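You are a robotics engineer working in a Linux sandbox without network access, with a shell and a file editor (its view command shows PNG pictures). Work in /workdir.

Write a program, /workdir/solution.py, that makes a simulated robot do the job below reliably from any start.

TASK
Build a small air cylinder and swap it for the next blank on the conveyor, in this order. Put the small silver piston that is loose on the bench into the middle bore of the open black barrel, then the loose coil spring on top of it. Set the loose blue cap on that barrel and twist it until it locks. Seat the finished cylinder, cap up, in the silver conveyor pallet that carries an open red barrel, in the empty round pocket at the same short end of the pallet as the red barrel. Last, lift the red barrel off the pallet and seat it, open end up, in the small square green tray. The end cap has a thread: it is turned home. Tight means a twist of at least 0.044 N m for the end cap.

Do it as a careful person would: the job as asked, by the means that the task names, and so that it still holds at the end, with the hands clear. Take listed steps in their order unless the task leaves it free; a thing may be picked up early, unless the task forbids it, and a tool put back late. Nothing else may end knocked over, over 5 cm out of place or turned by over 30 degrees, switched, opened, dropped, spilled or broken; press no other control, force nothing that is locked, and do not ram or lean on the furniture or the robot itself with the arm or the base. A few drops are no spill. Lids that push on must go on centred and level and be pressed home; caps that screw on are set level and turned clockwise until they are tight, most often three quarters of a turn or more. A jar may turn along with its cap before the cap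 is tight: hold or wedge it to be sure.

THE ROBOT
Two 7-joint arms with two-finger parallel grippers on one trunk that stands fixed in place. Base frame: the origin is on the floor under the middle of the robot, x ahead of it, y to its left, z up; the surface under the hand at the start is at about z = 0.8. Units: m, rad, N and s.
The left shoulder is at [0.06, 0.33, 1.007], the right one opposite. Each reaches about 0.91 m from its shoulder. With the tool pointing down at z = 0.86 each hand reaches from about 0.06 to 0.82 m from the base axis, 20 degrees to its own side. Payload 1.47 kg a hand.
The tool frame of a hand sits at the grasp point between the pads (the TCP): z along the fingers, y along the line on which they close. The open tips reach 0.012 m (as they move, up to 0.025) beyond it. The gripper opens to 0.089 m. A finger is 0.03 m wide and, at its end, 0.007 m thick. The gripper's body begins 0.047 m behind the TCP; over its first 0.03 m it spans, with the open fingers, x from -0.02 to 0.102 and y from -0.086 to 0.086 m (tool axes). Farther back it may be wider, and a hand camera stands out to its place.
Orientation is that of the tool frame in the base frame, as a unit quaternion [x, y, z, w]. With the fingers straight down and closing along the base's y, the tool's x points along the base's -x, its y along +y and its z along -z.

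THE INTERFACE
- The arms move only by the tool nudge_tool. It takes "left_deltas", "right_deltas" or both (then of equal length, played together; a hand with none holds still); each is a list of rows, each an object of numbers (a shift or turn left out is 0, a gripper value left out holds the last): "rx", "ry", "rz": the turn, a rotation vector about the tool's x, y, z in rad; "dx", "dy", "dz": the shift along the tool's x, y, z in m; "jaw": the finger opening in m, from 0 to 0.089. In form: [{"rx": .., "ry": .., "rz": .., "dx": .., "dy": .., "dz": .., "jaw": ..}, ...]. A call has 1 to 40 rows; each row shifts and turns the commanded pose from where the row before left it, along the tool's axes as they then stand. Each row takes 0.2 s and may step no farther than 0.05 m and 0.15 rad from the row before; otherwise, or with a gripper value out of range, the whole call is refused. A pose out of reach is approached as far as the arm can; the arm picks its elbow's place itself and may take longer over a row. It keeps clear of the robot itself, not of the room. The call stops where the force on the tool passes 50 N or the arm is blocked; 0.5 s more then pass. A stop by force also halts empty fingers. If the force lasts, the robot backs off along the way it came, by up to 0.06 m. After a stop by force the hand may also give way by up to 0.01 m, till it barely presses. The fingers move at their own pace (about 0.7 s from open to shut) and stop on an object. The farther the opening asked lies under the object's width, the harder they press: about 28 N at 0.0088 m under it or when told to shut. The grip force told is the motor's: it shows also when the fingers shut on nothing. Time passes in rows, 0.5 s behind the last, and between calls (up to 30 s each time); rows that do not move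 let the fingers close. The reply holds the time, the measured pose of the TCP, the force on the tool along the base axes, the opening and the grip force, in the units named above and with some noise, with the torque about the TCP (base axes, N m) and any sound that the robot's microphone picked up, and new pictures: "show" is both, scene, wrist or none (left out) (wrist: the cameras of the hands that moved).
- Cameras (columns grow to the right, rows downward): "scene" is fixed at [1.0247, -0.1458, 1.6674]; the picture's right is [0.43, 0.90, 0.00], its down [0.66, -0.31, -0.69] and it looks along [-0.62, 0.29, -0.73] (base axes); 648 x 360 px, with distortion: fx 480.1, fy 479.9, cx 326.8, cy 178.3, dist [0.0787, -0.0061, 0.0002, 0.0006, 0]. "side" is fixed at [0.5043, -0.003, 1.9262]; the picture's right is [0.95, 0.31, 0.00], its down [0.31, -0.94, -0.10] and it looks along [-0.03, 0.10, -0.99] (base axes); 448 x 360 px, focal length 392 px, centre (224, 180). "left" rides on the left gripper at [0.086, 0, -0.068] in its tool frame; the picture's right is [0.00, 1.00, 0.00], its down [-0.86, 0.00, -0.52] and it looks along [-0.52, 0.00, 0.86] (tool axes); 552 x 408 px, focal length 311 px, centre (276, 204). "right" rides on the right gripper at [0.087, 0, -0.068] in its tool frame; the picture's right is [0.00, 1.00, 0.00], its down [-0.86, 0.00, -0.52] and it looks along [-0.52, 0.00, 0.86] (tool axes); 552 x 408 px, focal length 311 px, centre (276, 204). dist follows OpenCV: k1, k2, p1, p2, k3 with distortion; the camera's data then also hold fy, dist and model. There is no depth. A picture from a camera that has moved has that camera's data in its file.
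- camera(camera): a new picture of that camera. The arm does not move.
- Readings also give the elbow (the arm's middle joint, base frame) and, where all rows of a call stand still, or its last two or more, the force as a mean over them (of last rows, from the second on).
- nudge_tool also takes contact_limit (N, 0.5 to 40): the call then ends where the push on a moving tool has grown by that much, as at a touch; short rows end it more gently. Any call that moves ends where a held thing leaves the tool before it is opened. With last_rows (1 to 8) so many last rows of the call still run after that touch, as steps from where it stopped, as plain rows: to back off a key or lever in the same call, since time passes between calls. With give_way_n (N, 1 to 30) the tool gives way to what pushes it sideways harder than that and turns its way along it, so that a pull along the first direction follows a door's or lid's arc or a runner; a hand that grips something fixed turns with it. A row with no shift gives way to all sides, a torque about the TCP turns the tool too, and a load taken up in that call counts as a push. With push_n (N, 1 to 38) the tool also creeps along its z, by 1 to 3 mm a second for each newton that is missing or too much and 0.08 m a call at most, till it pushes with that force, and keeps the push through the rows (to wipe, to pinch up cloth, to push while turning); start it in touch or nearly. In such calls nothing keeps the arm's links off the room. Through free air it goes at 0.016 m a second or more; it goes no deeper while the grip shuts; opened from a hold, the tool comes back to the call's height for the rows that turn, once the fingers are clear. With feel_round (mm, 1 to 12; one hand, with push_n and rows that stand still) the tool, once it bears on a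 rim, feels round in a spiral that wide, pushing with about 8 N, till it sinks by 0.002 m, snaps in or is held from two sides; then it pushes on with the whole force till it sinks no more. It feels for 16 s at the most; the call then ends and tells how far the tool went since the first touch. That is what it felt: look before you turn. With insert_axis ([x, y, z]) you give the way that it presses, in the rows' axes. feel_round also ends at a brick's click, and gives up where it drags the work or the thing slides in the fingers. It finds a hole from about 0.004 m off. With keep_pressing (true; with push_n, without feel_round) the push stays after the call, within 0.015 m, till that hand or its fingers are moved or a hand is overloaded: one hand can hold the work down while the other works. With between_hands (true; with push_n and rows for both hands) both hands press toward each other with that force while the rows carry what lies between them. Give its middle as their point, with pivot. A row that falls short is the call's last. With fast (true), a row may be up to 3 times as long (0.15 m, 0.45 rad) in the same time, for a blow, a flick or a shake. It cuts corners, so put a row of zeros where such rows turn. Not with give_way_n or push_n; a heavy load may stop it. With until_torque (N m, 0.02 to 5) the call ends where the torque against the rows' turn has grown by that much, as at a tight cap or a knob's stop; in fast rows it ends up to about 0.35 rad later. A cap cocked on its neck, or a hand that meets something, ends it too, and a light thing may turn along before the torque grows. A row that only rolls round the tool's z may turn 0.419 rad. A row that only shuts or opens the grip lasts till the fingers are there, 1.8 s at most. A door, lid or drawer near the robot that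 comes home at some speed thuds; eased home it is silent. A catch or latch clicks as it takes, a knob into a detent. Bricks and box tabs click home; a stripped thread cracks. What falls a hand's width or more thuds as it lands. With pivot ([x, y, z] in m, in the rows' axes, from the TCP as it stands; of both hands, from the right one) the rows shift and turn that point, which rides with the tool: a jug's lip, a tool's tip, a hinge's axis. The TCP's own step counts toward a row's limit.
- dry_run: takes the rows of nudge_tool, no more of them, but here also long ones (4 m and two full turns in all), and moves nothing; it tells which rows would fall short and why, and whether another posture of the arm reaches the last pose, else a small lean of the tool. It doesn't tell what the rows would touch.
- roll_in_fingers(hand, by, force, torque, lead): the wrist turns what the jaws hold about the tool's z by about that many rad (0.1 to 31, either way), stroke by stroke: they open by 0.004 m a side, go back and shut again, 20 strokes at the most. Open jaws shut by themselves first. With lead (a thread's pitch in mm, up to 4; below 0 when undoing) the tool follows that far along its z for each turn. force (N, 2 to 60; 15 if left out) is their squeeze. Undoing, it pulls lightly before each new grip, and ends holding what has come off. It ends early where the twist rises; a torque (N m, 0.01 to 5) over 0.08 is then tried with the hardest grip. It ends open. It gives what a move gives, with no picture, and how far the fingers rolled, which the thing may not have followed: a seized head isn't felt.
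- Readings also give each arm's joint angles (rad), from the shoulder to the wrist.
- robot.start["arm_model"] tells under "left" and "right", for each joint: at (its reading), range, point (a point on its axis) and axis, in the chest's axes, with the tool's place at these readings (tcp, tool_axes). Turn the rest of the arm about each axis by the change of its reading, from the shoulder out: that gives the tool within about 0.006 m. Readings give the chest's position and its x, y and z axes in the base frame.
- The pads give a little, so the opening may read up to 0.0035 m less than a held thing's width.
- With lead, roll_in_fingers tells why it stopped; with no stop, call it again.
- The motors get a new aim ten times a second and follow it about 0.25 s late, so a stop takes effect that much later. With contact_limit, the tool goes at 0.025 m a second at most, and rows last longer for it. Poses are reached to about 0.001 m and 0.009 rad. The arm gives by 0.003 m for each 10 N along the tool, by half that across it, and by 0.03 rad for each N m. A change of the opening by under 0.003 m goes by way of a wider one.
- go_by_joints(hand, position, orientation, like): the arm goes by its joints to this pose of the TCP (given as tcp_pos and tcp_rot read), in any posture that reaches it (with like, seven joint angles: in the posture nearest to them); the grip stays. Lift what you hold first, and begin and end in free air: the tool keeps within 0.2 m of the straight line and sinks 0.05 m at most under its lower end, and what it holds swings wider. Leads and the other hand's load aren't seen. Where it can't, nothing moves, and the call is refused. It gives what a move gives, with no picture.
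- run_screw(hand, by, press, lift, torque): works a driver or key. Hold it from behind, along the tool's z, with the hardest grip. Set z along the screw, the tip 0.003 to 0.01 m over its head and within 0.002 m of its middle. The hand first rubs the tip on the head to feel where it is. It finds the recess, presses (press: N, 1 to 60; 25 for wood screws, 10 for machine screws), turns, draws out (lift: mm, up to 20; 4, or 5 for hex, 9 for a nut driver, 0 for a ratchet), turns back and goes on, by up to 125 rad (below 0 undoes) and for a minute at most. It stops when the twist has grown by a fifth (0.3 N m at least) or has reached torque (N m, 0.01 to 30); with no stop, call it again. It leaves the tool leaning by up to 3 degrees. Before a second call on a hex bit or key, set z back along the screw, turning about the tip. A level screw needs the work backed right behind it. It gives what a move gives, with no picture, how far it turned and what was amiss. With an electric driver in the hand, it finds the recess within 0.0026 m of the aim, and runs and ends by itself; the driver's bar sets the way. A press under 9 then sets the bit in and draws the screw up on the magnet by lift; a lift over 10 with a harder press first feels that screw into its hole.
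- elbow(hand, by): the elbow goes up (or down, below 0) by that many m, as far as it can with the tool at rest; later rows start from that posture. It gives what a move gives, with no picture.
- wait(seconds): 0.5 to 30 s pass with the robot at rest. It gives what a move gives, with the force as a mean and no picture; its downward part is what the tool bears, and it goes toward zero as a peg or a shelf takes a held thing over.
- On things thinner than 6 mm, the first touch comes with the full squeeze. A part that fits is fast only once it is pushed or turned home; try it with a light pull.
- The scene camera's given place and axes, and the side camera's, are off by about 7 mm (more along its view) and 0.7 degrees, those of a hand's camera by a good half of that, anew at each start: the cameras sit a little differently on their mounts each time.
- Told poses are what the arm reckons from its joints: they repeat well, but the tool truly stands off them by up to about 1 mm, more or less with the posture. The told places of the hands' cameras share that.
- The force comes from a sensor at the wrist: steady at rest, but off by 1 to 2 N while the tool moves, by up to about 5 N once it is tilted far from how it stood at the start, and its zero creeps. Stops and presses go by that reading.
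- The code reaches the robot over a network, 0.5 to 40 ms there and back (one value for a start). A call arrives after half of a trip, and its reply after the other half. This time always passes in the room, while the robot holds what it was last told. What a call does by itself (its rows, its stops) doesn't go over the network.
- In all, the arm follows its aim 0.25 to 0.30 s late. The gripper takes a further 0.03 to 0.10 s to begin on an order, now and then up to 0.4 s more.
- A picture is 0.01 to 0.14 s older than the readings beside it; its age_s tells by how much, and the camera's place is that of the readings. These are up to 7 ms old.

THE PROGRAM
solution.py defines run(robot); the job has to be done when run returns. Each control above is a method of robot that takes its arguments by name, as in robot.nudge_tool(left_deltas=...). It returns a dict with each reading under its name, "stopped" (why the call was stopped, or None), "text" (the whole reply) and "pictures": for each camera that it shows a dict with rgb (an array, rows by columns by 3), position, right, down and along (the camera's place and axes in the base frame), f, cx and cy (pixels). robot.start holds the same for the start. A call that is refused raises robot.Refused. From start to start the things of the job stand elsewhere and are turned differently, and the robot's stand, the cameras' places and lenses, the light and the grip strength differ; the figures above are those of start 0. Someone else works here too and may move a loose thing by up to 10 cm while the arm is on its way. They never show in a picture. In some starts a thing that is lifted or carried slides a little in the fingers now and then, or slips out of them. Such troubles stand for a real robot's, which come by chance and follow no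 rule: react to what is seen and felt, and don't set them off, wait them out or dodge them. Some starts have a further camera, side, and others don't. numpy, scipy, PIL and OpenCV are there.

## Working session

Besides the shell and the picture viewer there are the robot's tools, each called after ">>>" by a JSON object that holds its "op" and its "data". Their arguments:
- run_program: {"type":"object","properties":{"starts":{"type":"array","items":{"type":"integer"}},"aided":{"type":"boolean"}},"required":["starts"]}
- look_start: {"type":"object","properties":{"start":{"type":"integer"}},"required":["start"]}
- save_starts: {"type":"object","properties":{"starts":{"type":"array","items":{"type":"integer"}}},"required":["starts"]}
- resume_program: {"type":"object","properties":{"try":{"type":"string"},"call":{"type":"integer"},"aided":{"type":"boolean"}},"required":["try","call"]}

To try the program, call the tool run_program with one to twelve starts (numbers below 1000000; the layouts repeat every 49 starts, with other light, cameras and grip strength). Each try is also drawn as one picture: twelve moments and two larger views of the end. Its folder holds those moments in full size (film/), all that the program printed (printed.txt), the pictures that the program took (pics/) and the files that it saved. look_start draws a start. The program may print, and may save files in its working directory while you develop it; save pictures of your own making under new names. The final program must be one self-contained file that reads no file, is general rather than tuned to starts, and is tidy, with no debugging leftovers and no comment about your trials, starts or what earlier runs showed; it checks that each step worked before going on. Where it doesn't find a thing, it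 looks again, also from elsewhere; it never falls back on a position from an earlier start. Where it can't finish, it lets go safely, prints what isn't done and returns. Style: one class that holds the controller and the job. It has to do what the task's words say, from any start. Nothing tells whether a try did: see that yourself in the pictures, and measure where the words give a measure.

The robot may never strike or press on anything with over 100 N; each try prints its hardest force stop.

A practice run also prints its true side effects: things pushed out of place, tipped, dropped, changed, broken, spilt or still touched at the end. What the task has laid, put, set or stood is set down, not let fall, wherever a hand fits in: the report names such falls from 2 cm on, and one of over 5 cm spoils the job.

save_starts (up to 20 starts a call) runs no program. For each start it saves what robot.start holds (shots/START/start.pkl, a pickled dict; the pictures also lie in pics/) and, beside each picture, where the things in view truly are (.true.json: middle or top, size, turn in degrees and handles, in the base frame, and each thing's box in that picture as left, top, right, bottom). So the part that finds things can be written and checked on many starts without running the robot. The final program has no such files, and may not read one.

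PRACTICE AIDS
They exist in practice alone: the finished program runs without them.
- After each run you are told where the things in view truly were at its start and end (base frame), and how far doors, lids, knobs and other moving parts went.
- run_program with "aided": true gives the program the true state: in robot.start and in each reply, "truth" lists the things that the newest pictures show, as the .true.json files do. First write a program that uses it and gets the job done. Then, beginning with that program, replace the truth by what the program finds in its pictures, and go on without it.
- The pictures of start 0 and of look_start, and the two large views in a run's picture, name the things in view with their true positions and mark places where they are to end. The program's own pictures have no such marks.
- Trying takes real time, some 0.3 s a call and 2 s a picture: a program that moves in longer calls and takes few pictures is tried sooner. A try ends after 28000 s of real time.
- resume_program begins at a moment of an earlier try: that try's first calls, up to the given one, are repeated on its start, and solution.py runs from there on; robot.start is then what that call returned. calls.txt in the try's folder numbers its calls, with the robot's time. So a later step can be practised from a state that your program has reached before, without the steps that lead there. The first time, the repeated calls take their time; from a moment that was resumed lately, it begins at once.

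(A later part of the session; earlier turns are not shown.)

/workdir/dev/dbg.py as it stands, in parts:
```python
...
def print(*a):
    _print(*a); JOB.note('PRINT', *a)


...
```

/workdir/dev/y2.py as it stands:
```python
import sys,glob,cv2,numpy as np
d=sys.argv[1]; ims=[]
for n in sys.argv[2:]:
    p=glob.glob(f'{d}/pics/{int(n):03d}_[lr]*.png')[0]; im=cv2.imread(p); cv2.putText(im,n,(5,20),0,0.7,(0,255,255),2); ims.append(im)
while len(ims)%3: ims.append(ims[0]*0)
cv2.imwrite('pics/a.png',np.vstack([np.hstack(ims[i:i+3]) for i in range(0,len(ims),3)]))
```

>>> {"op": "run_program", "data": {"starts": [164,139], "aided": true}}

```text
start 164: the program ran to its end; ended at 460 s after 293 calls; force stops 0; side effects: none; picture: runs/054_start164/film.png
truly, at the start (base frame, m): small piston middle [0.258, -0.13, 0.811], turned -31.0 degrees; barrel black top [0.31, 0.006, 0.802], turned 62.0 degrees; coil spring middle [0.486, -0.313, 0.808], turned 99.0 degrees; narrow-bore barrel middle [0.31, 0.006, 0.812], turned 99.0 degrees; pallet 07 front left pocket top [0.711, 0.274, 0.965], turned -90.0 degrees; wide-bore barrel middle [0.711, 0.208, 0.977], turned -80.0 degrees; green sample tray top [0.506, -0.187, 0.804], turned -47.0 degrees; end cap middle [0.43, -0.171, 0.804], turned -90.0 degrees
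truly, at the end (base frame, m): small piston middle [0.711, 0.273, 0.978], turned 2.0 degrees; barrel black top [0.71, 0.273, 0.967], turned 102.0 degrees; coil spring middle [0.711, 0.273, 0.98], turned -167.0 degrees; narrow-bore barrel middle [0.71, 0.273, 0.977], turned 139.0 degrees; pallet 07 front left pocket top [0.71, 0.274, 0.965], turned -90.0 degrees; wide-bore barrel middle [0.505, -0.186, 0.816], turned -118.0 degrees; green sample tray top [0.506, -0.187, 0.804], turned -47.0 degrees
truly, parts that move: circuit breaker turns from 0 (shut) to 50 (open) degrees: 50 at the start, 50 to 50 on the way, 50 at the end; breaker box door turns from 0 (shut) to 100 (open) degrees: 0 at the start, 0 to 0 on the way, 0 at the end; left data plug back screw turns from 0 (shut) to 720 (open) degrees: 0 at the start, 0 to 0 on the way, 0 at the end; belt start button slides from 0 (shut) to 3 (open) mm: -0 at the start, -0 to -0 on the way, -0 at the end; belt stop button slides from 0 (shut) to 3 (open) mm: -0 at the start, -0 to -0 on the way, -0 at the end; right data plug front screw turns from 0 (shut) to 720 (open) degrees: 0 at the start, 0 to 0 on the way, 0 at the end; cap feed button slides from 0 (shut) to 3 (open) mm: -0 at the start, -0 to -0 on the way, -0 at the end; spring feed button slides from 0 (shut) to 3 (open) mm: -0 at the start, -0 to -0 on the way, -0 at the end
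The job is done.

start 139: the program ran to its end; ended at 483 s after 301 calls; force stops 0; side effects: none; picture: runs/054_start139/film.png
truly, at the start (base frame, m): small piston middle [0.441, -0.241, 0.811], turned -117.0 degrees; barrel black top [0.332, -0.01, 0.802], turned -90.0 degrees; coil spring middle [0.507, -0.289, 0.808], turned 130.0 degrees; narrow-bore barrel middle [0.332, -0.01, 0.812], turned -53.0 degrees; pallet 07 front left pocket top [0.711, 0.324, 0.965], turned -90.0 degrees; wide-bore barrel middle [0.711, 0.258, 0.977], turned -80.0 degrees; green sample tray top [0.515, -0.191, 0.804], turned -35.0 degrees; end cap middle [0.356, -0.15, 0.804], turned -90.0 degrees; relay module middle [0.526, -0.075, 0.821], turned -78.0 degrees
truly, at the end (base frame, m): small piston middle [0.711, 0.325, 0.978], turned -36.0 degrees; barrel black top [0.711, 0.325, 0.967], turned -46.0 degrees; coil spring middle [0.712, 0.325, 0.98], turned -139.0 degrees; narrow-bore barrel middle [0.711, 0.325, 0.977], turned -9.0 degrees; pallet 07 front left pocket top [0.711, 0.324, 0.965], turned -90.0 degrees; wide-bore barrel middle [0.516, -0.19, 0.816], turned -119.0 degrees; green sample tray top [0.515, -0.191, 0.804], turned -35.0 degrees; belt start button middle [0.555, -0.395, 0.854], slid to -0.0 (shut 0.0, open 0.003)
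truly, parts that move: spring feed button slides from 0 (shut) to 3 (open) mm: -0 at the start, -0 to -0 on the way, -0 at the end; cap feed button slides from 0 (shut) to 3 (open) mm: -0 at the start, -0 to -0 on the way, -0 at the end; belt stop button slides from 0 (shut) to 3 (open) mm: -0 at the start, -0 to -0 on the way, -0 at the end; emergency stop button slides from 0 (shut) to 7 (open) mm: 0 at the start, 0 to 0 on the way, 0 at the end; belt start button slides from 0 (shut) to 3 (open) mm: -0 at the start, -0 to -0 on the way, -0 at the end; breaker box door turns from 0 (shut) to 100 (open) degrees: 0 at the start, 0 to 0 on the way, 0 at the end; main switch turns from 0 (shut) to 90 (open) degrees: 90 at the start, 90 to 90 on the way, 90 at the end; belt direction switch turns from 0 (shut) to 90 (open) degrees: 0 at the start, 0 to 0 on the way, 0 at the end
The job is done.
```

```bash
cd /workdir; cat > solution.py <<'EOF'
import numpy as np
from scipy.spatial.transform import Rotation
def run(robot):
    def show(r):
        print('tcp', r['left_tcp_pos'], 'axes z', Rotation.from_quat(r['left_tcp_rot']).as_matrix()[:, 2].round(4), 'y', Rotation.from_quat(r['left_tcp_rot']).as_matrix()[:, 1].round(3), 'F', r['left_ft_force'], 'M', r['left_moment'], 'jaw', r['left_opening'], r['left_grasp_force'])
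    r = robot.camera(camera='left')
    for t in r['truth']:
        if any(k in t['name'] for k in ('barrel', 'pocket', 'cap', 'pallet')) and 'button' not in t['name']:
            print({k: v for k, v in t.items() if k not in ('box', 'boxes', 'handles')})
    show(robot.wait(seconds=0.5))
    show(robot.nudge_tool(left_deltas=[{'dz': -0.002}] * 5 + [{'dx': 0.0}] * 2))
    r = robot.camera(camera='left')
    for t in r['truth']:
        if any(k in t['name'] for k in ('narrow', 'pocket')):
            print({k: v for k, v in t.items() if k not in ('box', 'boxes', 'handles')})
EOF
sed -n 286,312p runs/053_start164/calls.txt | tr '\n' ';'
```

```text
286 428.8 s nudge_tool;287 432.9 s nudge_tool;288 434.5 s nudge_tool;289 435.5 s nudge_tool;290 437.1 s nudge_tool;291 440.0 s nudge_tool;292 441.2 s nudge_tool;293 442.4 s nudge_tool;294 442.4 s camera;295 443.9 s nudge_tool;296 445.1 s nudge_tool;297 446.2 s nudge_tool;298 447.4 s nudge_tool;299 449.4 s nudge_tool;300 449.4 s camera;301 450.3 s nudge_tool;302 451.5 s nudge_tool;303 455.0 s nudge_tool;304 455.0 s camera;305 456.0 s nudge_tool;306 457.2 s nudge_tool;307 458.4 s nudge_tool;308 462.1 s nudge_tool;309 462.1 s camera;310 463.1 s nudge_tool;311 464.3 s nudge_tool;312 465.5 s nudge_tool;
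```

>>> {"op": "resume_program", "data": {"try": "053_start164", "call": 309, "aided": true}}

```text
start 164: the program ran to its end; ended at 465 s after 4 calls; force stops 0; side effects: barrel black is still touched; cap spare is still touched; picture: runs/055_start164/film.png
truly, at the start (base frame, m): small piston middle [0.258, -0.13, 0.811], turned -31.0 degrees; barrel black top [0.31, 0.006, 0.802], turned 62.0 degrees; coil spring middle [0.486, -0.313, 0.808], turned 99.0 degrees; narrow-bore barrel middle [0.31, 0.006, 0.812], turned 99.0 degrees; pallet 07 front left pocket top [0.711, 0.274, 0.965], turned -90.0 degrees; wide-bore barrel middle [0.711, 0.208, 0.977], turned -80.0 degrees; green sample tray top [0.506, -0.187, 0.804], turned -47.0 degrees; end cap middle [0.43, -0.171, 0.804], turned -90.0 degrees
truly, at the end (base frame, m): small piston middle [0.705, 0.275, 0.992], turned -3.0 degrees; barrel black top [0.704, 0.275, 0.982], turned 101.0 degrees; coil spring middle [0.705, 0.274, 0.994], turned 159.0 degrees; narrow-bore barrel middle [0.705, 0.275, 0.992], turned 138.0 degrees; pallet 07 front left pocket top [0.711, 0.274, 0.965], turned -90.0 degrees; wide-bore barrel middle [0.711, 0.208, 0.977], turned -80.0 degrees; green sample tray top [0.506, -0.187, 0.804], turned -47.0 degrees; end cap middle [0.706, 0.274, 1.004], turned -89.0 degrees; workpiece pallet middle [0.767, 0.241, 0.951], turned -90.0 degrees; workpiece pallet middle [0.946, 0.242, 0.951], turned -90.0 degrees; left data plug back screw middle [0.738, 0.011, 0.864], turned to 0.0 degrees (shut 0.0, open 720.0); left data plug middle [0.714, 0.011, 0.856], turned -90.0 degrees; pallet stop middle [1.042, 0.186, 0.946], slid to -0.0 (shut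 0.0, open 0.028); relay module middle [0.6, -0.096, 0.821], turned -78.0 degrees
truly, parts that move: left data plug back screw turns from 0 (shut) to 720 (open) degrees: 0 at the start, 0 to 0 on the way, 0 at the end; belt start button slides from 0 (shut) to 3 (open) mm: -0 at the start, -0 to -0 on the way, -0 at the end; belt stop button slides from 0 (shut) to 3 (open) mm: -0 at the start, -0 to -0 on the way, -0 at the end; main switch turns from 0 (shut) to 90 (open) degrees: 90 at the start, 90 to 90 on the way, 90 at the end; right data plug front screw turns from 0 (shut) to 720 (open) degrees: 0 at the start, 0 to 0 on the way, 0 at the end; cap feed button slides from 0 (shut) to 3 (open) mm: -0 at the start, -0 to -0 on the way, -0 at the end; belt direction switch turns from 0 (shut) to 90 (open) degrees: 0 at the start, 0 to 0 on the way, 0 at the end; spring feed button slides from 0 (shut) to 3 (open) mm: -0 at the start, -0 to -0 on the way, -0 at the end
{'name': 'barrel black', 'top': [0.709, 0.275, 0.974], 'size': [0.017, 0.017], 'yaw': 101.0}
{'name': 'narrow-bore barrel', 'centre': [0.71, 0.274, 0.984], 'size': [0.04, 0.04, 0.025], 'yaw': 138.0, 'tilt': 6, 'foot_top_z': [0.968, 0.999]}
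{'name': 'pallet 07 front left pocket', 'top': [0.711, 0.274, 0.965], 'size': [0.042, 0.042], 'yaw': -90.0}
{'name': 'wide-bore barrel', 'centre': [0.711, 0.208, 0.977], 'size': [0.04, 0.04, 0.025], 'yaw': -80.0, 'tilt': 0, 'foot_top_z': [0.965, 0.99]}
{'name': 'end cap', 'centre': [0.711, 0.274, 0.996], 'size': [0.04, 0.04, 0.008], 'yaw': -89.0, 'tilt': 6, 'foot_top_z': [0.989, 1.003]}
{'name': 'workpiece pallet', 'centre': [0.767, 0.241, 0.951], 'size': [0.122, 0.178, 0.042], 'yaw': -90.0, 'tilt': 0, 'foot_top_z': [0.93, 0.972]}
{'name': 'workpiece pallet', 'centre': [0.946, 0.242, 0.951], 'size': [0.122, 0.178, 0.042], 'yaw': -90.0, 'tilt': 0, 'foot_top_z': [0.93, 0.972]}
{'name': 'pallet stop', 'centre': [1.042, 0.186, 0.946], 'moves': 'slides', 'axis': [0.0, -1.0, 0.0], 'now': -0.0, 'shut_open': [0.0, 0.028]}
tcp [0.7086, 0.2749, 1.02] axes z [ 0.5291 -0.0435 -0.8474] y [-0.09  -0.996 -0.005] F [0.9, 0.4, 0.3] M [-0.03, 0.1, -0.01] jaw 0.0395 27.8
tcp [0.7028, 0.2755, 1.0282] axes z [ 0.5291 -0.0435 -0.8474] y [-0.09  -0.996 -0.005] F [0.5, 0.8, -0.3] M [-0.11, 0.05, -0.06] jaw 0.0395 28.0
{'name': 'narrow-bore barrel', 'centre': [0.705, 0.275, 0.992], 'size': [0.04, 0.04, 0.025], 'yaw': 138.0, 'tilt': 6, 'foot_top_z': [0.977, 1.007]}
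{'name': 'pallet 07 front left pocket', 'top': [0.711, 0.274, 0.965], 'size': [0.042, 0.042], 'yaw': -90.0}
```

```bash
cd /workdir; cp dev/main_v13.py solution.py; cmp solution.py runs/053_start171/solution.py && echo same; python dev/y2.py runs/053_start169 142 153 159 163 166 172
```

```text
same
```

View /workdir/pics/a.png

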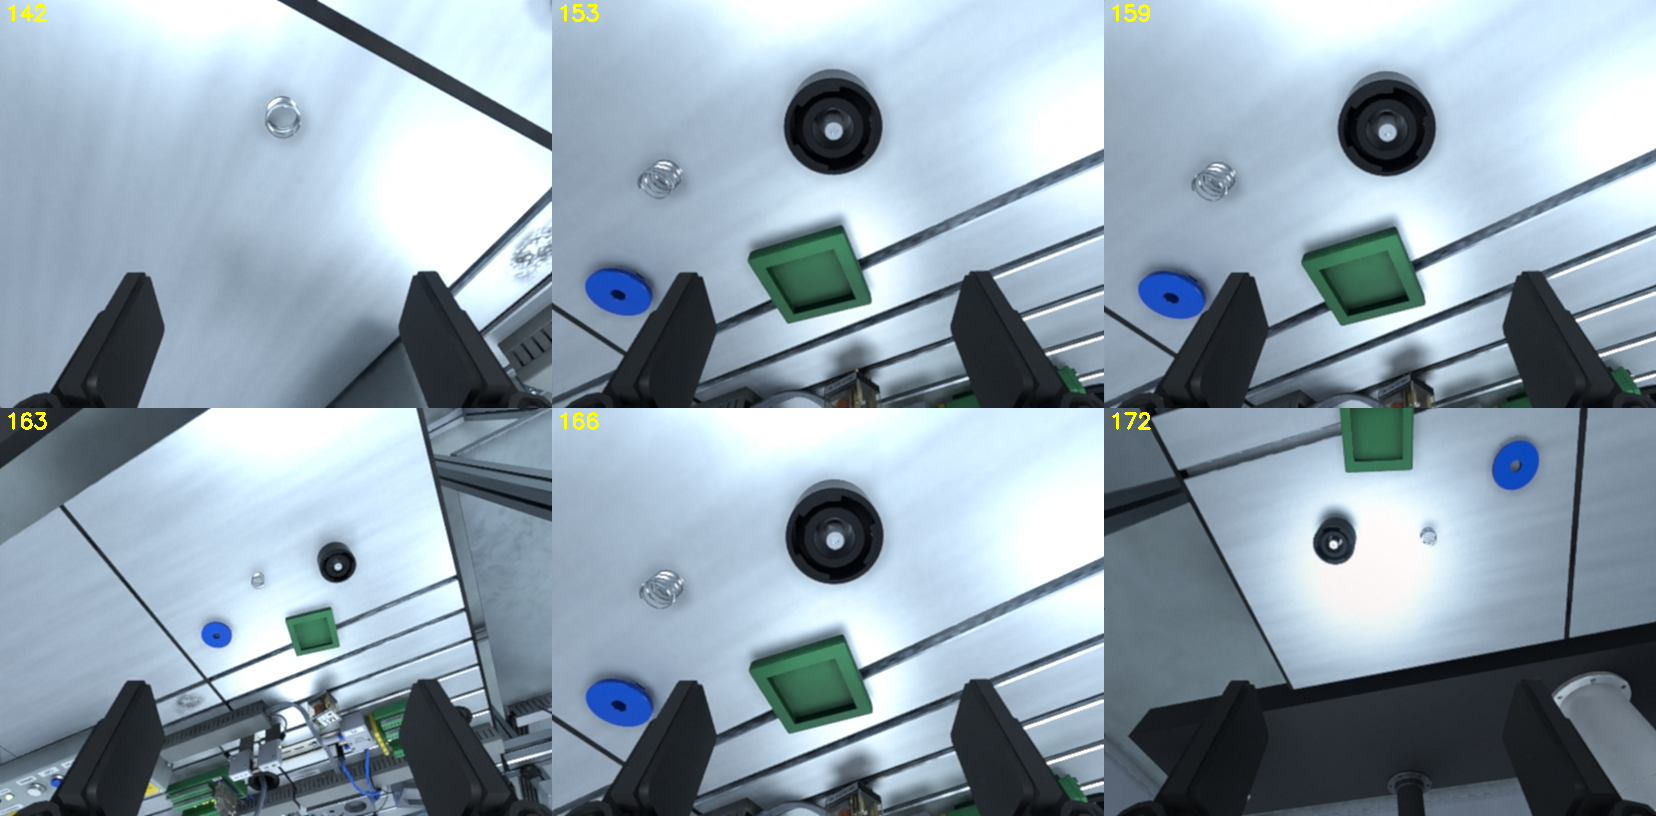

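>>> {"op": "run_program", "data": {"starts": [172,173,174,175,176,177,178,179,180,181,182,183]}}

```text
start 172: the program ran to its end; ended at 643 s after 446 calls; force stops 0; side effects: none; picture: runs/056_start172/film.png
truly, at the start (base frame, m): small piston middle [0.506, 0.023, 0.811], turned 1.0 degrees; barrel black top [0.308, 0.293, 0.802], turned 45.0 degrees; coil spring middle [0.31, 0.127, 0.808], turned 33.0 degrees; narrow-bore barrel middle [0.308, 0.293, 0.812], turned 82.0 degrees; pallet 07 front left pocket top [0.344, 0.732, 0.965], turned -45.0 degrees; wide-bore barrel middle [0.391, 0.685, 0.977], turned -35.0 degrees; green sample tray top [0.424, 0.426, 0.804], turned 135.0 degrees; workpiece pallet middle [0.407, 0.748, 0.951], turned -45.0 degrees; left data plug front screw middle [0.516, 0.531, 0.864], turned to 0.0 degrees (shut 0.0, open 720.0); left data plug back screw middle [0.549, 0.565, 0.864], turned to 0.0 degrees (shut 0.0, open 720.0); left data plug middle [0.532, 0.548, 0.856], turned -45.0 degrees; green sample tray middle [0.424, 0.426, 0.805], turned 135.0 degrees; relay module middle [0.498, 0.321, 0.821], turned -33.0 degrees; end cap middle [0.431, 0.148, 0.804], turned -45.0 degrees; workpiece pallet middle [0.533, 0.875, 0.951], turned -45.0 degrees
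truly, at the end (base frame, m): small piston middle [0.344, 0.732, 0.978], turned 78.0 degrees; barrel black top [0.344, 0.732, 0.967], turned 105.0 degrees; narrow-bore barrel middle [0.344, 0.732, 0.977], turned 142.0 degrees; pallet 07 front left pocket top [0.344, 0.732, 0.965], turned -45.0 degrees; wide-bore barrel middle [0.424, 0.425, 0.816], turned -67.0 degrees; green sample tray top [0.424, 0.426, 0.804], turned 135.0 degrees; end cap middle [0.344, 0.732, 0.99], turned 11.0 degrees; workpiece pallet middle [0.407, 0.748, 0.951], turned -45.0 degrees; left data plug front screw middle [0.516, 0.531, 0.864], turned to 0.0 degrees (shut 0.0, open 720.0); left data plug back screw middle [0.549, 0.565, 0.864], turned to 0.0 degrees (shut 0.0, open 720.0); left data plug middle [0.532, 0.548, 0.856], turned -45.0 degrees; green sample tray middle [0.424, 0.426, 0.805], turned 135.0 degrees
truly, parts that move: left data plug front screw turns from 0 (shut) to 720 (open) degrees: 0 at the start, 0 to 0 on the way, 0 at the end; left data plug back screw turns from 0 (shut) to 720 (open) degrees: 0 at the start, 0 to 0 on the way, 0 at the end; circuit breaker turns from 0 (shut) to 50 (open) degrees: 50 at the start, 50 to 50 on the way, 50 at the end; breaker box door turns from 0 (shut) to 100 (open) degrees: 0 at the start, 0 to 0 on the way, 0 at the end; belt start button slides from 0 (shut) to 3 (open) mm: -0 at the start, -0 to -0 on the way, -0 at the end; belt stop button slides from 0 (shut) to 3 (open) mm: -0 at the start, -0 to -0 on the way, -0 at the end; cap feed button slides from 0 (shut) to 3 (open) mm: -0 at the start, -0 to -0 on the way, -0 at the end; main switch turns from 0 (shut) to 90 (open) degrees: 90 at the start, 90 to 90 on the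 way, 90 at the end
Trouble: that is the spring, not the piston.
Trouble: the spring did not go into the bore.
The job is done.

start 173: the program ran to its end; ended at 464 s after 306 calls; force stops 0; side effects: none; picture: runs/056_start173/film.png
truly, at the start (base frame, m): small piston middle [0.406, 0.011, 0.811], turned -175.0 degrees; barrel black top [0.372, -0.047, 0.802], turned 30.0 degrees; coil spring middle [0.478, -0.309, 0.808], turned 55.0 degrees; narrow-bore barrel middle [0.372, -0.047, 0.812], turned 67.0 degrees; pallet 07 front left pocket top [0.711, 0.324, 0.965], turned -90.0 degrees; wide-bore barrel middle [0.711, 0.258, 0.977], turned -80.0 degrees; green sample tray top [0.57, 0.075, 0.804], turned -115.0 degrees; end cap middle [0.315, -0.15, 0.804], turned -90.0 degrees; relay module middle [0.485, -0.075, 0.821], turned -78.0 degrees
truly, at the end (base frame, m): small piston middle [0.711, 0.325, 0.978], turned -129.0 degrees; barrel black top [0.711, 0.325, 0.967], turned 75.0 degrees; narrow-bore barrel middle [0.711, 0.325, 0.977], turned 112.0 degrees; pallet 07 front left pocket top [0.711, 0.324, 0.965], turned -90.0 degrees; wide-bore barrel middle [0.569, 0.074, 0.816], turned -97.0 degrees; green sample tray top [0.57, 0.075, 0.804], turned -115.0 degrees; cap feed button middle [0.555, -0.491, 0.854], slid to -0.0 (shut 0.0, open 0.003); belt stop button middle [0.555, -0.443, 0.854], slid to -0.0 (shut 0.0, open 0.003)
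truly, parts that move: breaker box door turns from 0 (shut) to 100 (open) degrees: 0 at the start, 0 to 0 on the way, 0 at the end; left data plug front screw turns from 0 (shut) to 720 (open) degrees: 0 at the start, 0 to 0 on the way, 0 at the end; left data plug back screw turns from 0 (shut) to 720 (open) degrees: 0 at the start, 0 to 0 on the way, 0 at the end; belt start button slides from 0 (shut) to 3 (open) mm: -0 at the start, -0 to -0 on the way, -0 at the end; right data plug front screw turns from 0 (shut) to 720 (open) degrees: 0 at the start, 0 to 0 on the way, 0 at the end; belt stop button slides from 0 (shut) to 3 (open) mm: -0 at the start, -0 to -0 on the way, -0 at the end; main switch turns from 0 (shut) to 90 (open) degrees: 90 at the start, 90 to 90 on the way, 90 at the end; cap feed button slides from 0 (shut) to 3 (open) mm: -0 at the start, -0 to -0 on the way, -0 at the end
The job is done.

start 174: the program ran to its end; ended at 446 s after 290 calls; force stops 0; side effects: none; picture: runs/056_start174/film.png
truly, at the start (base frame, m): small piston middle [0.369, -0.198, 0.811], turned 44.0 degrees; barrel black top [0.36, -0.065, 0.802], turned -144.0 degrees; coil spring middle [0.44, -0.206, 0.808], turned 160.0 degrees; narrow-bore barrel middle [0.36, -0.065, 0.812], turned -107.0 degrees; pallet 07 front left pocket top [0.711, 0.274, 0.965], turned -90.0 degrees; wide-bore barrel middle [0.711, 0.208, 0.977], turned -80.0 degrees; green sample tray top [0.553, -0.201, 0.804], turned -115.0 degrees; end cap middle [0.313, -0.2, 0.804], turned -90.0 degrees; relay module middle [0.483, -0.125, 0.821], turned -78.0 degrees
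truly, at the end (base frame, m): small piston middle [0.712, 0.275, 0.978], turned 103.0 degrees; barrel black top [0.711, 0.275, 0.967], turned -103.0 degrees; narrow-bore barrel middle [0.711, 0.275, 0.977], turned -66.0 degrees; pallet 07 front left pocket top [0.711, 0.275, 0.965], turned -90.0 degrees; wide-bore barrel middle [0.552, -0.2, 0.816], turned -116.0 degrees; green sample tray top [0.553, -0.201, 0.804], turned -115.0 degrees
truly, parts that move: breaker box door turns from 0 (shut) to 100 (open) degrees: 0 at the start, 0 to 0 on the way, 0 at the end; left data plug front screw turns from 0 (shut) to 720 (open) degrees: 0 at the start, 0 to 0 on the way, 0 at the end; belt start button slides from 0 (shut) to 3 (open) mm: -0 at the start, -0 to -0 on the way, -0 at the end; right data plug front screw turns from 0 (shut) to 720 (open) degrees: 0 at the start, 0 to 0 on the way, 0 at the end; belt stop button slides from 0 (shut) to 3 (open) mm: -0 at the start, -0 to -0 on the way, -0 at the end; main switch turns from 0 (shut) to 90 (open) degrees: 90 at the start, 90 to 90 on the way, 90 at the end; right data plug back screw turns from 0 (shut) to 720 (open) degrees: 0 at the start, 0 to 0 on the way, 0 at the end; cap feed button slides from 0 (shut) to 3 (open) mm: -0 at the start, -0 to -0 on the way, -0 at the end
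The job is done.

start 175: the program ran to its end; ended at 498 s after 336 calls; force stops 0; side effects: none; picture: runs/056_start175/film.png
truly, at the start (base frame, m): small piston middle [0.489, -0.084, 0.811], turned -135.0 degrees; barrel black top [0.41, -0.084, 0.802], turned 50.0 degrees; coil spring middle [0.491, -0.274, 0.808], turned -40.0 degrees; narrow-bore barrel middle [0.41, -0.084, 0.812], turned 87.0 degrees; pallet 07 front left pocket top [0.711, 0.224, 0.965], turned -90.0 degrees; wide-bore barrel middle [0.711, 0.158, 0.977], turned -80.0 degrees; green sample tray top [0.574, -0.029, 0.804], turned -100.0 degrees; end cap middle [0.378, -0.25, 0.804], turned -90.0 degrees; relay module middle [0.548, -0.175, 0.821], turned -78.0 degrees; green sample tray middle [0.574, -0.029, 0.805], turned -100.0 degrees
truly, at the end (base frame, m): barrel black top [0.711, 0.225, 0.967], turned 85.0 degrees; narrow-bore barrel middle [0.711, 0.225, 0.977], turned 122.0 degrees; pallet 07 front left pocket top [0.711, 0.224, 0.965], turned -90.0 degrees; wide-bore barrel middle [0.573, -0.028, 0.816], turned -104.0 degrees; green sample tray top [0.574, -0.029, 0.804], turned -100.0 degrees
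truly, parts that move: left data plug front screw turns from 0 (shut) to 720 (open) degrees: 0 at the start, 0 to 0 on the way, 0 at the end; left data plug back screw turns from 0 (shut) to 720 (open) degrees: 0 at the start, 0 to 0 on the way, 0 at the end; belt start button slides from 0 (shut) to 3 (open) mm: -0 at the start, -0 to -0 on the way, -0 at the end; right data plug front screw turns from 0 (shut) to 720 (open) degrees: 0 at the start, 0 to 0 on the way, 0 at the end; belt stop button slides from 0 (shut) to 3 (open) mm: -0 at the start, -0 to -0 on the way, -0 at the end; main switch turns from 0 (shut) to 90 (open) degrees: 90 at the start, 90 to 90 on the way, 90 at the end; cap feed button slides from 0 (shut) to 3 (open) mm: -0 at the start, -0 to -0 on the way, -0 at the end; spring feed button slides from 0 (shut) to 3 (open) mm: -0 at the start, -0 to -0 on the way, -0 at the end
Trouble: the spring is not where it was seen.
The job is done.

start 176: the program ran to its end; ended at 466 s after 310 calls; force stops 0; side effects: none; picture: runs/056_start176/film.png
truly, at the start (base frame, m): small piston middle [0.461, -0.291, 0.811], turned -14.0 degrees; barrel black top [0.302, -0.032, 0.802], turned 59.0 degrees; coil spring middle [0.263, -0.127, 0.808], turned 0.0 degrees; narrow-bore barrel middle [0.302, -0.032, 0.812], turned 96.0 degrees; pallet 07 front left pocket top [0.711, 0.274, 0.965], turned -90.0 degrees; wide-bore barrel middle [0.711, 0.208, 0.977], turned -80.0 degrees; green sample tray top [0.514, 0.049, 0.804], turned -83.0 degrees
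truly, at the end (base frame, m): barrel black top [0.71, 0.274, 0.967], turned 106.0 degrees; narrow-bore barrel middle [0.71, 0.274, 0.977], turned 143.0 degrees; pallet 07 front left pocket top [0.711, 0.274, 0.965], turned -90.0 degrees; wide-bore barrel middle [0.514, 0.049, 0.816], turned -101.0 degrees; green sample tray top [0.514, 0.049, 0.804], turned -83.0 degrees; cap feed button middle [0.555, -0.541, 0.854], slid to -0.0 (shut 0.0, open 0.003); spring feed button middle [0.555, -0.589, 0.854], slid to -0.0 (shut 0.0, open 0.003); belt stop button middle [0.555, -0.493, 0.854], slid to -0.0 (shut 0.0, open 0.003); belt start button middle [0.555, -0.445, 0.854], slid to -0.0 (shut 0.0, open 0.003)
truly, parts that move: cap feed button slides from 0 (shut) to 3 (open) mm: -0 at the start, -0 to -0 on the way, -0 at the end; spring feed button slides from 0 (shut) to 3 (open) mm: -0 at the start, -0 to -0 on the way, -0 at the end; belt stop button slides from 0 (shut) to 3 (open) mm: -0 at the start, -0 to -0 on the way, -0 at the end; belt start button slides from 0 (shut) to 3 (open) mm: -0 at the start, -0 to -0 on the way, -0 at the end; breaker box door turns from 0 (shut) to 100 (open) degrees: 0 at the start, 0 to 0 on the way, 0 at the end; circuit breaker turns from 0 (shut) to 50 (open) degrees: 50 at the start, 50 to 50 on the way, 50 at the end; main switch turns from 0 (shut) to 90 (open) degrees: 90 at the start, 90 to 90 on the way, 90 at the end; belt direction switch turns from 0 (shut) to 90 (open) degrees: 0 at the start, 0 to 0 on the way, 0 at the end
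Trouble: that is the spring, not the piston.
The job is done.

start 177: the program ran to its end; ended at 490 s after 324 calls; force stops 0; side effects: none; picture: runs/056_start177/film.png
truly, at the start (base frame, m): small piston middle [0.35, -0.373, 0.811], turned -131.0 degrees; barrel black top [0.423, -0.066, 0.802], turned -103.0 degrees; coil spring middle [0.433, -0.188, 0.808], turned -32.0 degrees; narrow-bore barrel middle [0.423, -0.066, 0.812], turned -66.0 degrees; pallet 07 front left pocket top [0.711, 0.274, 0.965], turned -90.0 degrees; wide-bore barrel middle [0.711, 0.208, 0.977], turned -80.0 degrees; green sample tray top [0.51, -0.053, 0.804], turned -87.0 degrees; end cap middle [0.386, -0.2, 0.804], turned -90.0 degrees
truly, at the end (base frame, m): small piston middle [0.711, 0.275, 0.978], turned -36.0 degrees; barrel black top [0.71, 0.275, 0.967], turned -63.0 degrees; narrow-bore barrel middle [0.71, 0.275, 0.977], turned -26.0 degrees; pallet 07 front left pocket top [0.711, 0.274, 0.965], turned -90.0 degrees; wide-bore barrel middle [0.51, -0.053, 0.816], turned -110.0 degrees; green sample tray top [0.51, -0.053, 0.804], turned -87.0 degrees; cap feed button middle [0.555, -0.541, 0.854], slid to -0.0 (shut 0.0, open 0.003); spring feed button middle [0.555, -0.589, 0.854], slid to -0.0 (shut 0.0, open 0.003); belt stop button middle [0.555, -0.493, 0.854], slid to -0.0 (shut 0.0, open 0.003); belt start button middle [0.555, -0.445, 0.854], slid to -0.0 (shut 0.0, open 0.003)
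truly, parts that move: left data plug back screw turns from 0 (shut) to 720 (open) degrees: 0 at the start, 0 to 0 on the way, 0 at the end; breaker box door turns from 0 (shut) to 100 (open) degrees: 0 at the start, 0 to 0 on the way, 0 at the end; belt start button slides from 0 (shut) to 3 (open) mm: -0 at the start, -0 to -0 on the way, -0 at the end; right data plug front screw turns from 0 (shut) to 720 (open) degrees: 0 at the start, 0 to 0 on the way, 0 at the end; main switch turns from 0 (shut) to 90 (open) degrees: 90 at the start, 90 to 90 on the way, 90 at the end; belt stop button slides from 0 (shut) to 3 (open) mm: -0 at the start, -0 to -0 on the way, -0 at the end; left data plug front screw turns from 0 (shut) to 720 (open) degrees: 0 at the start, 0 to 0 on the way, 0 at the end; cap feed button slides from 0 (shut) to 3 (open) mm: -0 at the start, -0 to -0 on the way, -0 at the end
Trouble: that is the spring, not the piston.
The job is done.

start 178: the program ran to its end; ended at 510 s after 334 calls; force stops 0; side effects: none; picture: runs/056_start178/film.png
truly, at the start (base frame, m): small piston middle [0.341, -0.122, 0.811], turned 43.0 degrees; barrel black top [0.377, 0.036, 0.802], turned -76.0 degrees; coil spring middle [0.488, -0.158, 0.808], turned -1.0 degrees; narrow-bore barrel middle [0.377, 0.036, 0.812], turned -39.0 degrees; pallet 07 front left pocket top [0.761, 0.324, 0.965], turned -90.0 degrees; wide-bore barrel middle [0.761, 0.258, 0.977], turned -80.0 degrees; green sample tray top [0.629, 0.047, 0.804], turned 109.0 degrees; end cap middle [0.48, -0.103, 0.804], turned -90.0 degrees
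truly, at the end (base frame, m): barrel black top [0.761, 0.323, 0.967], turned -38.0 degrees; narrow-bore barrel middle [0.761, 0.323, 0.977], turned -1.0 degrees; pallet 07 front left pocket top [0.761, 0.324, 0.965], turned -90.0 degrees; wide-bore barrel middle [0.629, 0.046, 0.816], turned -101.0 degrees; green sample tray top [0.629, 0.047, 0.804], turned 109.0 degrees; spring feed button middle [0.605, -0.539, 0.854], slid to -0.0 (shut 0.0, open 0.003)
truly, parts that move: spring feed button slides from 0 (shut) to 3 (open) mm: -0 at the start, -0 to -0 on the way, -0 at the end; breaker box door turns from 0 (shut) to 100 (open) degrees: 0 at the start, 0 to 0 on the way, 0 at the end; circuit breaker turns from 0 (shut) to 50 (open) degrees: 50 at the start, 50 to 50 on the way, 50 at the end; belt start button slides from 0 (shut) to 3 (open) mm: -0 at the start, -0 to -0 on the way, -0 at the end; belt stop button slides from 0 (shut) to 3 (open) mm: -0 at the start, -0 to -0 on the way, -0 at the end; main switch turns from 0 (shut) to 90 (open) degrees: 90 at the start, 90 to 90 on the way, 90 at the end; left data plug front screw turns from 0 (shut) to 720 (open) degrees: 0 at the start, 0 to 0 on the way, 0 at the end; right data plug front screw turns from 0 (shut) to 720 (open) degrees: 0 at the start, 0 to 0 on the way, 0 at the end
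The job is done.

start 179: the program ran to its end; ended at 479 s after 321 calls; force stops 0; side effects: none; picture: runs/056_start179/film.png
truly, at the start (base frame, m): small piston middle [0.297, -0.047, 0.811], turned -66.0 degrees; barrel black top [0.45, -0.116, 0.802], turned 128.0 degrees; coil spring middle [0.382, -0.086, 0.808], turned -175.0 degrees; narrow-bore barrel middle [0.45, -0.116, 0.812], turned 165.0 degrees; pallet 07 front left pocket top [0.711, 0.274, 0.965], turned -90.0 degrees; wide-bore barrel middle [0.711, 0.208, 0.977], turned -80.0 degrees; green sample tray top [0.566, 0.022, 0.804], turned 60.0 degrees; end cap middle [0.355, -0.2, 0.804], turned -90.0 degrees; relay module middle [0.525, -0.125, 0.821], turned -78.0 degrees
truly, at the end (base frame, m): barrel black top [0.71, 0.274, 0.967], turned 164.0 degrees; narrow-bore barrel middle [0.71, 0.274, 0.977], turned -159.0 degrees; pallet 07 front left pocket top [0.711, 0.274, 0.965], turned -90.0 degrees; wide-bore barrel middle [0.566, 0.021, 0.816], turned -101.0 degrees; green sample tray top [0.566, 0.022, 0.804], turned 60.0 degrees; cap feed button middle [0.555, -0.541, 0.854], slid to -0.0 (shut 0.0, open 0.003); spring feed button middle [0.555, -0.589, 0.854], slid to -0.0 (shut 0.0, open 0.003); belt stop button middle [0.555, -0.493, 0.854], slid to -0.0 (shut 0.0, open 0.003); belt start button middle [0.555, -0.445, 0.854], slid to -0.0 (shut 0.0, open 0.003)
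truly, parts that move: belt start button slides from 0 (shut) to 3 (open) mm: -0 at the start, -0 to -0 on the way, -0 at the end; right data plug front screw turns from 0 (shut) to 720 (open) degrees: 0 at the start, 0 to 0 on the way, 0 at the end; left data plug front screw turns from 0 (shut) to 720 (open) degrees: 0 at the start, 0 to 0 on the way, 0 at the end; main switch turns from 0 (shut) to 90 (open) degrees: 90 at the start, 90 to 90 on the way, 90 at the end; belt stop button slides from 0 (shut) to 3 (open) mm: -0 at the start, -0 to -0 on the way, -0 at the end; left data plug back screw turns from 0 (shut) to 720 (open) degrees: 0 at the start, 0 to 0 on the way, 0 at the end; circuit breaker turns from 0 (shut) to 50 (open) degrees: 50 at the start, 50 to 50 on the way, 50 at the end; breaker box door turns from 0 (shut) to 100 (open) degrees: 0 at the start, 0 to 0 on the way, 0 at the end
Trouble: that is the spring, not the piston.
The job is done.

start 180: the program ran to its end; ended at 572 s after 369 calls; force stops 0; side effects: none; picture: runs/056_start180/film.png
truly, at the start (base frame, m): small piston middle [0.384, -0.342, 0.811], turned 105.0 degrees; barrel black top [0.325, 0.009, 0.802], turned -120.0 degrees; coil spring middle [0.414, -0.286, 0.808], turned -108.0 degrees; narrow-bore barrel middle [0.325, 0.009, 0.812], turned -83.0 degrees; pallet 07 front left pocket top [0.711, 0.274, 0.965], turned -90.0 degrees; wide-bore barrel middle [0.711, 0.208, 0.977], turned -80.0 degrees; green sample tray top [0.569, -0.174, 0.804], turned 1.0 degrees; end cap middle [0.316, -0.2, 0.804], turned -90.0 degrees; relay module middle [0.486, -0.125, 0.821], turned -78.0 degrees
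truly, at the end (base frame, m): small piston middle [0.711, 0.274, 0.978], turned -171.0 degrees; barrel black top [0.71, 0.274, 0.967], turned -80.0 degrees; coil spring middle [0.711, 0.274, 0.98], turned -30.0 degrees; narrow-bore barrel middle [0.71, 0.274, 0.977], turned -43.0 degrees; pallet 07 front left pocket top [0.711, 0.274, 0.965], turned -90.0 degrees; wide-bore barrel middle [0.569, -0.173, 0.816], turned -114.0 degrees; green sample tray top [0.569, -0.174, 0.804], turned 1.0 degrees; belt stop button middle [0.555, -0.493, 0.854], slid to -0.0 (shut 0.0, open 0.003); belt start button middle [0.555, -0.445, 0.854], slid to -0.0 (shut 0.0, open 0.003)
truly, parts that move: breaker box door turns from 0 (shut) to 100 (open) degrees: 0 at the start, 0 to 0 on the way, 0 at the end; circuit breaker turns from 0 (shut) to 50 (open) degrees: 50 at the start, 50 to 50 on the way, 50 at the end; belt start button slides from 0 (shut) to 3 (open) mm: -0 at the start, -0 to -0 on the way, -0 at the end; belt stop button slides from 0 (shut) to 3 (open) mm: -0 at the start, -0 to -0 on the way, -0 at the end; main switch turns from 0 (shut) to 90 (open) degrees: 90 at the start, 90 to 90 on the way, 90 at the end; right data plug front screw turns from 0 (shut) to 720 (open) degrees: 0 at the start, 0 to 0 on the way, 0 at the end; cap feed button slides from 0 (shut) to 3 (open) mm: -0 at the start, -0 to -0 on the way, -0 at the end; belt direction switch turns from 0 (shut) to 90 (open) degrees: 0 at the start, 0 to 0 on the way, 0 at the end
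Trouble: the spring is not where it was seen.
The job is done.

start 181: the program ran to its end; ended at 453 s after 305 calls; force stops 0; side effects: none; picture: runs/056_start181/film.png
truly, at the start (base frame, m): small piston middle [0.312, -0.125, 0.811], turned -90.0 degrees; barrel black top [0.282, -0.002, 0.802], turned 21.0 degrees; coil spring middle [0.34, 0.011, 0.808], turned -75.0 degrees; narrow-bore barrel middle [0.282, -0.002, 0.812], turned 58.0 degrees; pallet 07 front left pocket top [0.711, 0.274, 0.965], turned -90.0 degrees; wide-bore barrel middle [0.711, 0.208, 0.977], turned -80.0 degrees; green sample tray top [0.532, 0.01, 0.804], turned -89.0 degrees; end cap middle [0.43, -0.129, 0.804], turned -90.0 degrees; relay module middle [0.6, -0.054, 0.821], turned -78.0 degrees; green sample tray middle [0.532, 0.01, 0.805], turned -89.0 degrees
truly, at the end (base frame, m): small piston middle [0.711, 0.274, 0.978], turned -24.0 degrees; barrel black top [0.711, 0.274, 0.967], turned 66.0 degrees; coil spring middle [0.712, 0.274, 0.98], turned -28.0 degrees; narrow-bore barrel middle [0.711, 0.274, 0.977], turned 103.0 degrees; pallet 07 front left pocket top [0.711, 0.274, 0.965], turned -90.0 degrees; wide-bore barrel middle [0.532, 0.01, 0.816], turned -104.0 degrees; green sample tray top [0.532, 0.01, 0.804], turned -89.0 degrees
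truly, parts that move: circuit breaker turns from 0 (shut) to 50 (open) degrees: 50 at the start, 50 to 50 on the way, 50 at the end; breaker box door turns from 0 (shut) to 100 (open) degrees: 0 at the start, 0 to 0 on the way, 0 at the end; left data plug back screw turns from 0 (shut) to 720 (open) degrees: 0 at the start, 0 to 0 on the way, 0 at the end; left data plug front screw turns from 0 (shut) to 720 (open) degrees: 0 at the start, 0 to 0 on the way, 0 at the end; right data plug front screw turns from 0 (shut) to 720 (open) degrees: 0 at the start, 0 to 0 on the way, 0 at the end; left clamp knob turns from 0 (shut) to 180 (open) degrees: 0 at the start, 0 to 0 on the way, 0 at the end; pallet stop slides from 0 (shut) to 28 (open) mm: -0 at the start, -0 to -0 on the way, -0 at the end; right clamp knob turns from 0 (shut) to 180 (open) degrees: 0 at the start, 0 to 0 on the way, 0 at the end
The job is done.

start 182: the program ran to its end; ended at 412 s after 273 calls; force stops 0; side effects: none; picture: runs/056_start182/film.png
truly, at the start (base frame, m): small piston middle [0.311, 0.13, 0.811], turned 57.0 degrees; barrel black top [0.317, 0.273, 0.802], turned 37.0 degrees; coil spring middle [0.561, -0.016, 0.808], turned -54.0 degrees; narrow-bore barrel middle [0.317, 0.273, 0.812], turned 74.0 degrees; pallet 07 front left pocket top [0.344, 0.661, 0.965], turned -45.0 degrees; wide-bore barrel middle [0.391, 0.614, 0.977], turned -35.0 degrees; green sample tray top [0.412, 0.425, 0.804], turned 52.0 degrees; end cap middle [0.429, 0.075, 0.804], turned -45.0 degrees; workpiece pallet middle [0.407, 0.677, 0.951], turned -45.0 degrees; relay module middle [0.496, 0.248, 0.821], turned -33.0 degrees; green sample tray middle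 [0.412, 0.425, 0.805], turned 52.0 degrees
truly, at the end (base frame, m): barrel black top [0.344, 0.661, 0.967], turned 95.0 degrees; narrow-bore barrel middle [0.344, 0.661, 0.977], turned 132.0 degrees; pallet 07 front left pocket top [0.344, 0.661, 0.965], turned -45.0 degrees; wide-bore barrel middle [0.412, 0.425, 0.816], turned -60.0 degrees; green sample tray top [0.412, 0.425, 0.804], turned 52.0 degrees; end cap middle [0.344, 0.661, 0.99], turned -6.0 degrees; workpiece pallet middle [0.407, 0.677, 0.951], turned -45.0 degrees; left data plug front screw middle [0.516, 0.46, 0.864], turned to 0.0 degrees (shut 0.0, open 720.0); workpiece pallet middle [0.533, 0.804, 0.951], turned -45.0 degrees; left data plug middle [0.532, 0.477, 0.856], turned -45.0 degrees; green sample tray middle [0.412, 0.425, 0.805], turned 52.0 degrees
truly, parts that move: breaker box door turns from 0 (shut) to 100 (open) degrees: 0 at the start, 0 to 0 on the way, 0 at the end; left data plug front screw turns from 0 (shut) to 720 (open) degrees: 0 at the start, 0 to 0 on the way, 0 at the end; circuit breaker turns from 0 (shut) to 50 (open) degrees: 50 at the start, 50 to 50 on the way, 50 at the end; right data plug front screw turns from 0 (shut) to 720 (open) degrees: 0 at the start, 0 to 0 on the way, 0 at the end; belt start button slides from 0 (shut) to 3 (open) mm: -0 at the start, -0 to -0 on the way, -0 at the end; main switch turns from 0 (shut) to 90 (open) degrees: 90 at the start, 90 to 90 on the way, 90 at the end; belt stop button slides from 0 (shut) to 3 (open) mm: -0 at the start, -0 to -0 on the way, -0 at the end; cap feed button slides from 0 (shut) to 3 (open) mm: -0 at the start, -0 to -0 on the way, -0 at the end
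The job is done.

start 183: the program ran to its end; ended at 537 s after 345 calls; force stops 0; side effects: none; picture: runs/056_start183/film.png
truly, at the start (base frame, m): small piston middle [0.265, -0.319, 0.811], turned 73.0 degrees; barrel black top [0.371, -0.145, 0.802], turned -14.0 degrees; coil spring middle [0.281, -0.409, 0.808], turned -33.0 degrees; narrow-bore barrel middle [0.371, -0.145, 0.812], turned 23.0 degrees; pallet 07 front left pocket top [0.711, 0.224, 0.965], turned -90.0 degrees; wide-bore barrel middle [0.711, 0.158, 0.977], turned -80.0 degrees; green sample tray top [0.592, -0.183, 0.804], turned 153.0 degrees; end cap middle [0.322, -0.25, 0.804], turned -90.0 degrees; relay module middle [0.492, -0.175, 0.821], turned -78.0 degrees
truly, at the end (base frame, m): small piston middle [0.711, 0.223, 0.978], turned 126.0 degrees; barrel black top [0.711, 0.223, 0.967], turned 25.0 degrees; coil spring middle [0.711, 0.223, 0.98], turned 55.0 degrees; narrow-bore barrel middle [0.711, 0.223, 0.977], turned 62.0 degrees; pallet 07 front left pocket top [0.711, 0.224, 0.965], turned -90.0 degrees; wide-bore barrel middle [0.592, -0.182, 0.816], turned -110.0 degrees; green sample tray top [0.592, -0.183, 0.804], turned 153.0 degrees; belt start button middle [0.555, -0.495, 0.854], slid to -0.0 (shut 0.0, open 0.003)
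truly, parts that move: breaker box door turns from 0 (shut) to 100 (open) degrees: 0 at the start, 0 to 0 on the way, 0 at the end; belt start button slides from 0 (shut) to 3 (open) mm: -0 at the start, -0 to -0 on the way, -0 at the end; belt stop button slides from 0 (shut) to 3 (open) mm: -0 at the start, -0 to -0 on the way, -0 at the end; cap feed button slides from 0 (shut) to 3 (open) mm: -0 at the start, -0 to -0 on the way, -0 at the end; circuit breaker turns from 0 (shut) to 50 (open) degrees: 50 at the start, 50 to 50 on the way, 50 at the end; right data plug front screw turns from 0 (shut) to 720 (open) degrees: 0 at the start, 0 to 0 on the way, 0 at the end; main switch turns from 0 (shut) to 90 (open) degrees: 90 at the start, 90 to 90 on the way, 90 at the end; belt direction switch turns from 0 (shut) to 90 (open) degrees: 0 at the start, 0 to 0 on the way, 0 at the end
The job is done.
```

```bash
cd /workdir; cat > dev/z1.py <<'EOF'
import glob, cv2, numpy as np, sys
tiles = []
for d in sorted(sum((glob.glob(f'runs/{r}_start*') for r in sys.argv[1:]), [])):
    pics = [cv2.imread(p) for p in sorted(glob.glob(d + '/pics/*.png')) if not p.split('/')[-1].startswith('000') and ('left' in p or 'right' in p)]
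    yy, xx = np.mgrid[:408, :552]; ring = (np.hypot(xx - 280, yy - 124) > 24) & (np.hypot(xx - 280, yy - 124) < 40)
    black = [im for im in pics if np.mean(im[ring].max(1) < 0.3 * np.percentile(im[..., 1], 85)) > 0.85 and np.mean(im[ring][:, 0] > 1.7 * (im[ring][:, 2] + 6.0)) < 0.1]
    barrel = black[-1][64:184, 220:340]
    barrel = np.uint8(255 * (barrel / 255) ** 0.7)
    end = None
    for im in pics[::-1]:
        b, g, r = np.moveaxis(im.astype(float) + 6, 2, 0)
        blue, red = (b > 1.7 * r) & (b > 1.3 * g), r > 1.5 * np.maximum(g, b)
        if blue.sum() > 2500 and red.sum() > 2500 and yy[blue].mean() < 220:
            x, y = int(np.median(xx[blue])), int(np.median(yy[blue]))
            pad = cv2.copyMakeBorder(im, 200, 200, 200, 200, cv2.BORDER_CONSTANT)
            end = cv2.resize(pad[y + 200 - 90:y + 200 + 90, x + 200 - 90:x + 200 + 210], (200, 120), interpolation=cv2.INTER_AREA); break
    tile = np.hstack([barrel, end if end is not None else np.zeros((120, 200, 3), np.uint8)])
    cv2.putText(tile, d.split('start')[1], (2, 14), 0, 0.5, (0, 0, 255), 2); tiles.append(tile)
while len(tiles) % 4: tiles.append(tiles[0] * 0)
cv2.imwrite('pics/check.png', np.vstack([np.hstack(tiles[i:i + 4]) for i in range(0, len(tiles), 4)]))
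EOF
python dev/z1.py 052 053 056
```

```text
(no output)
```

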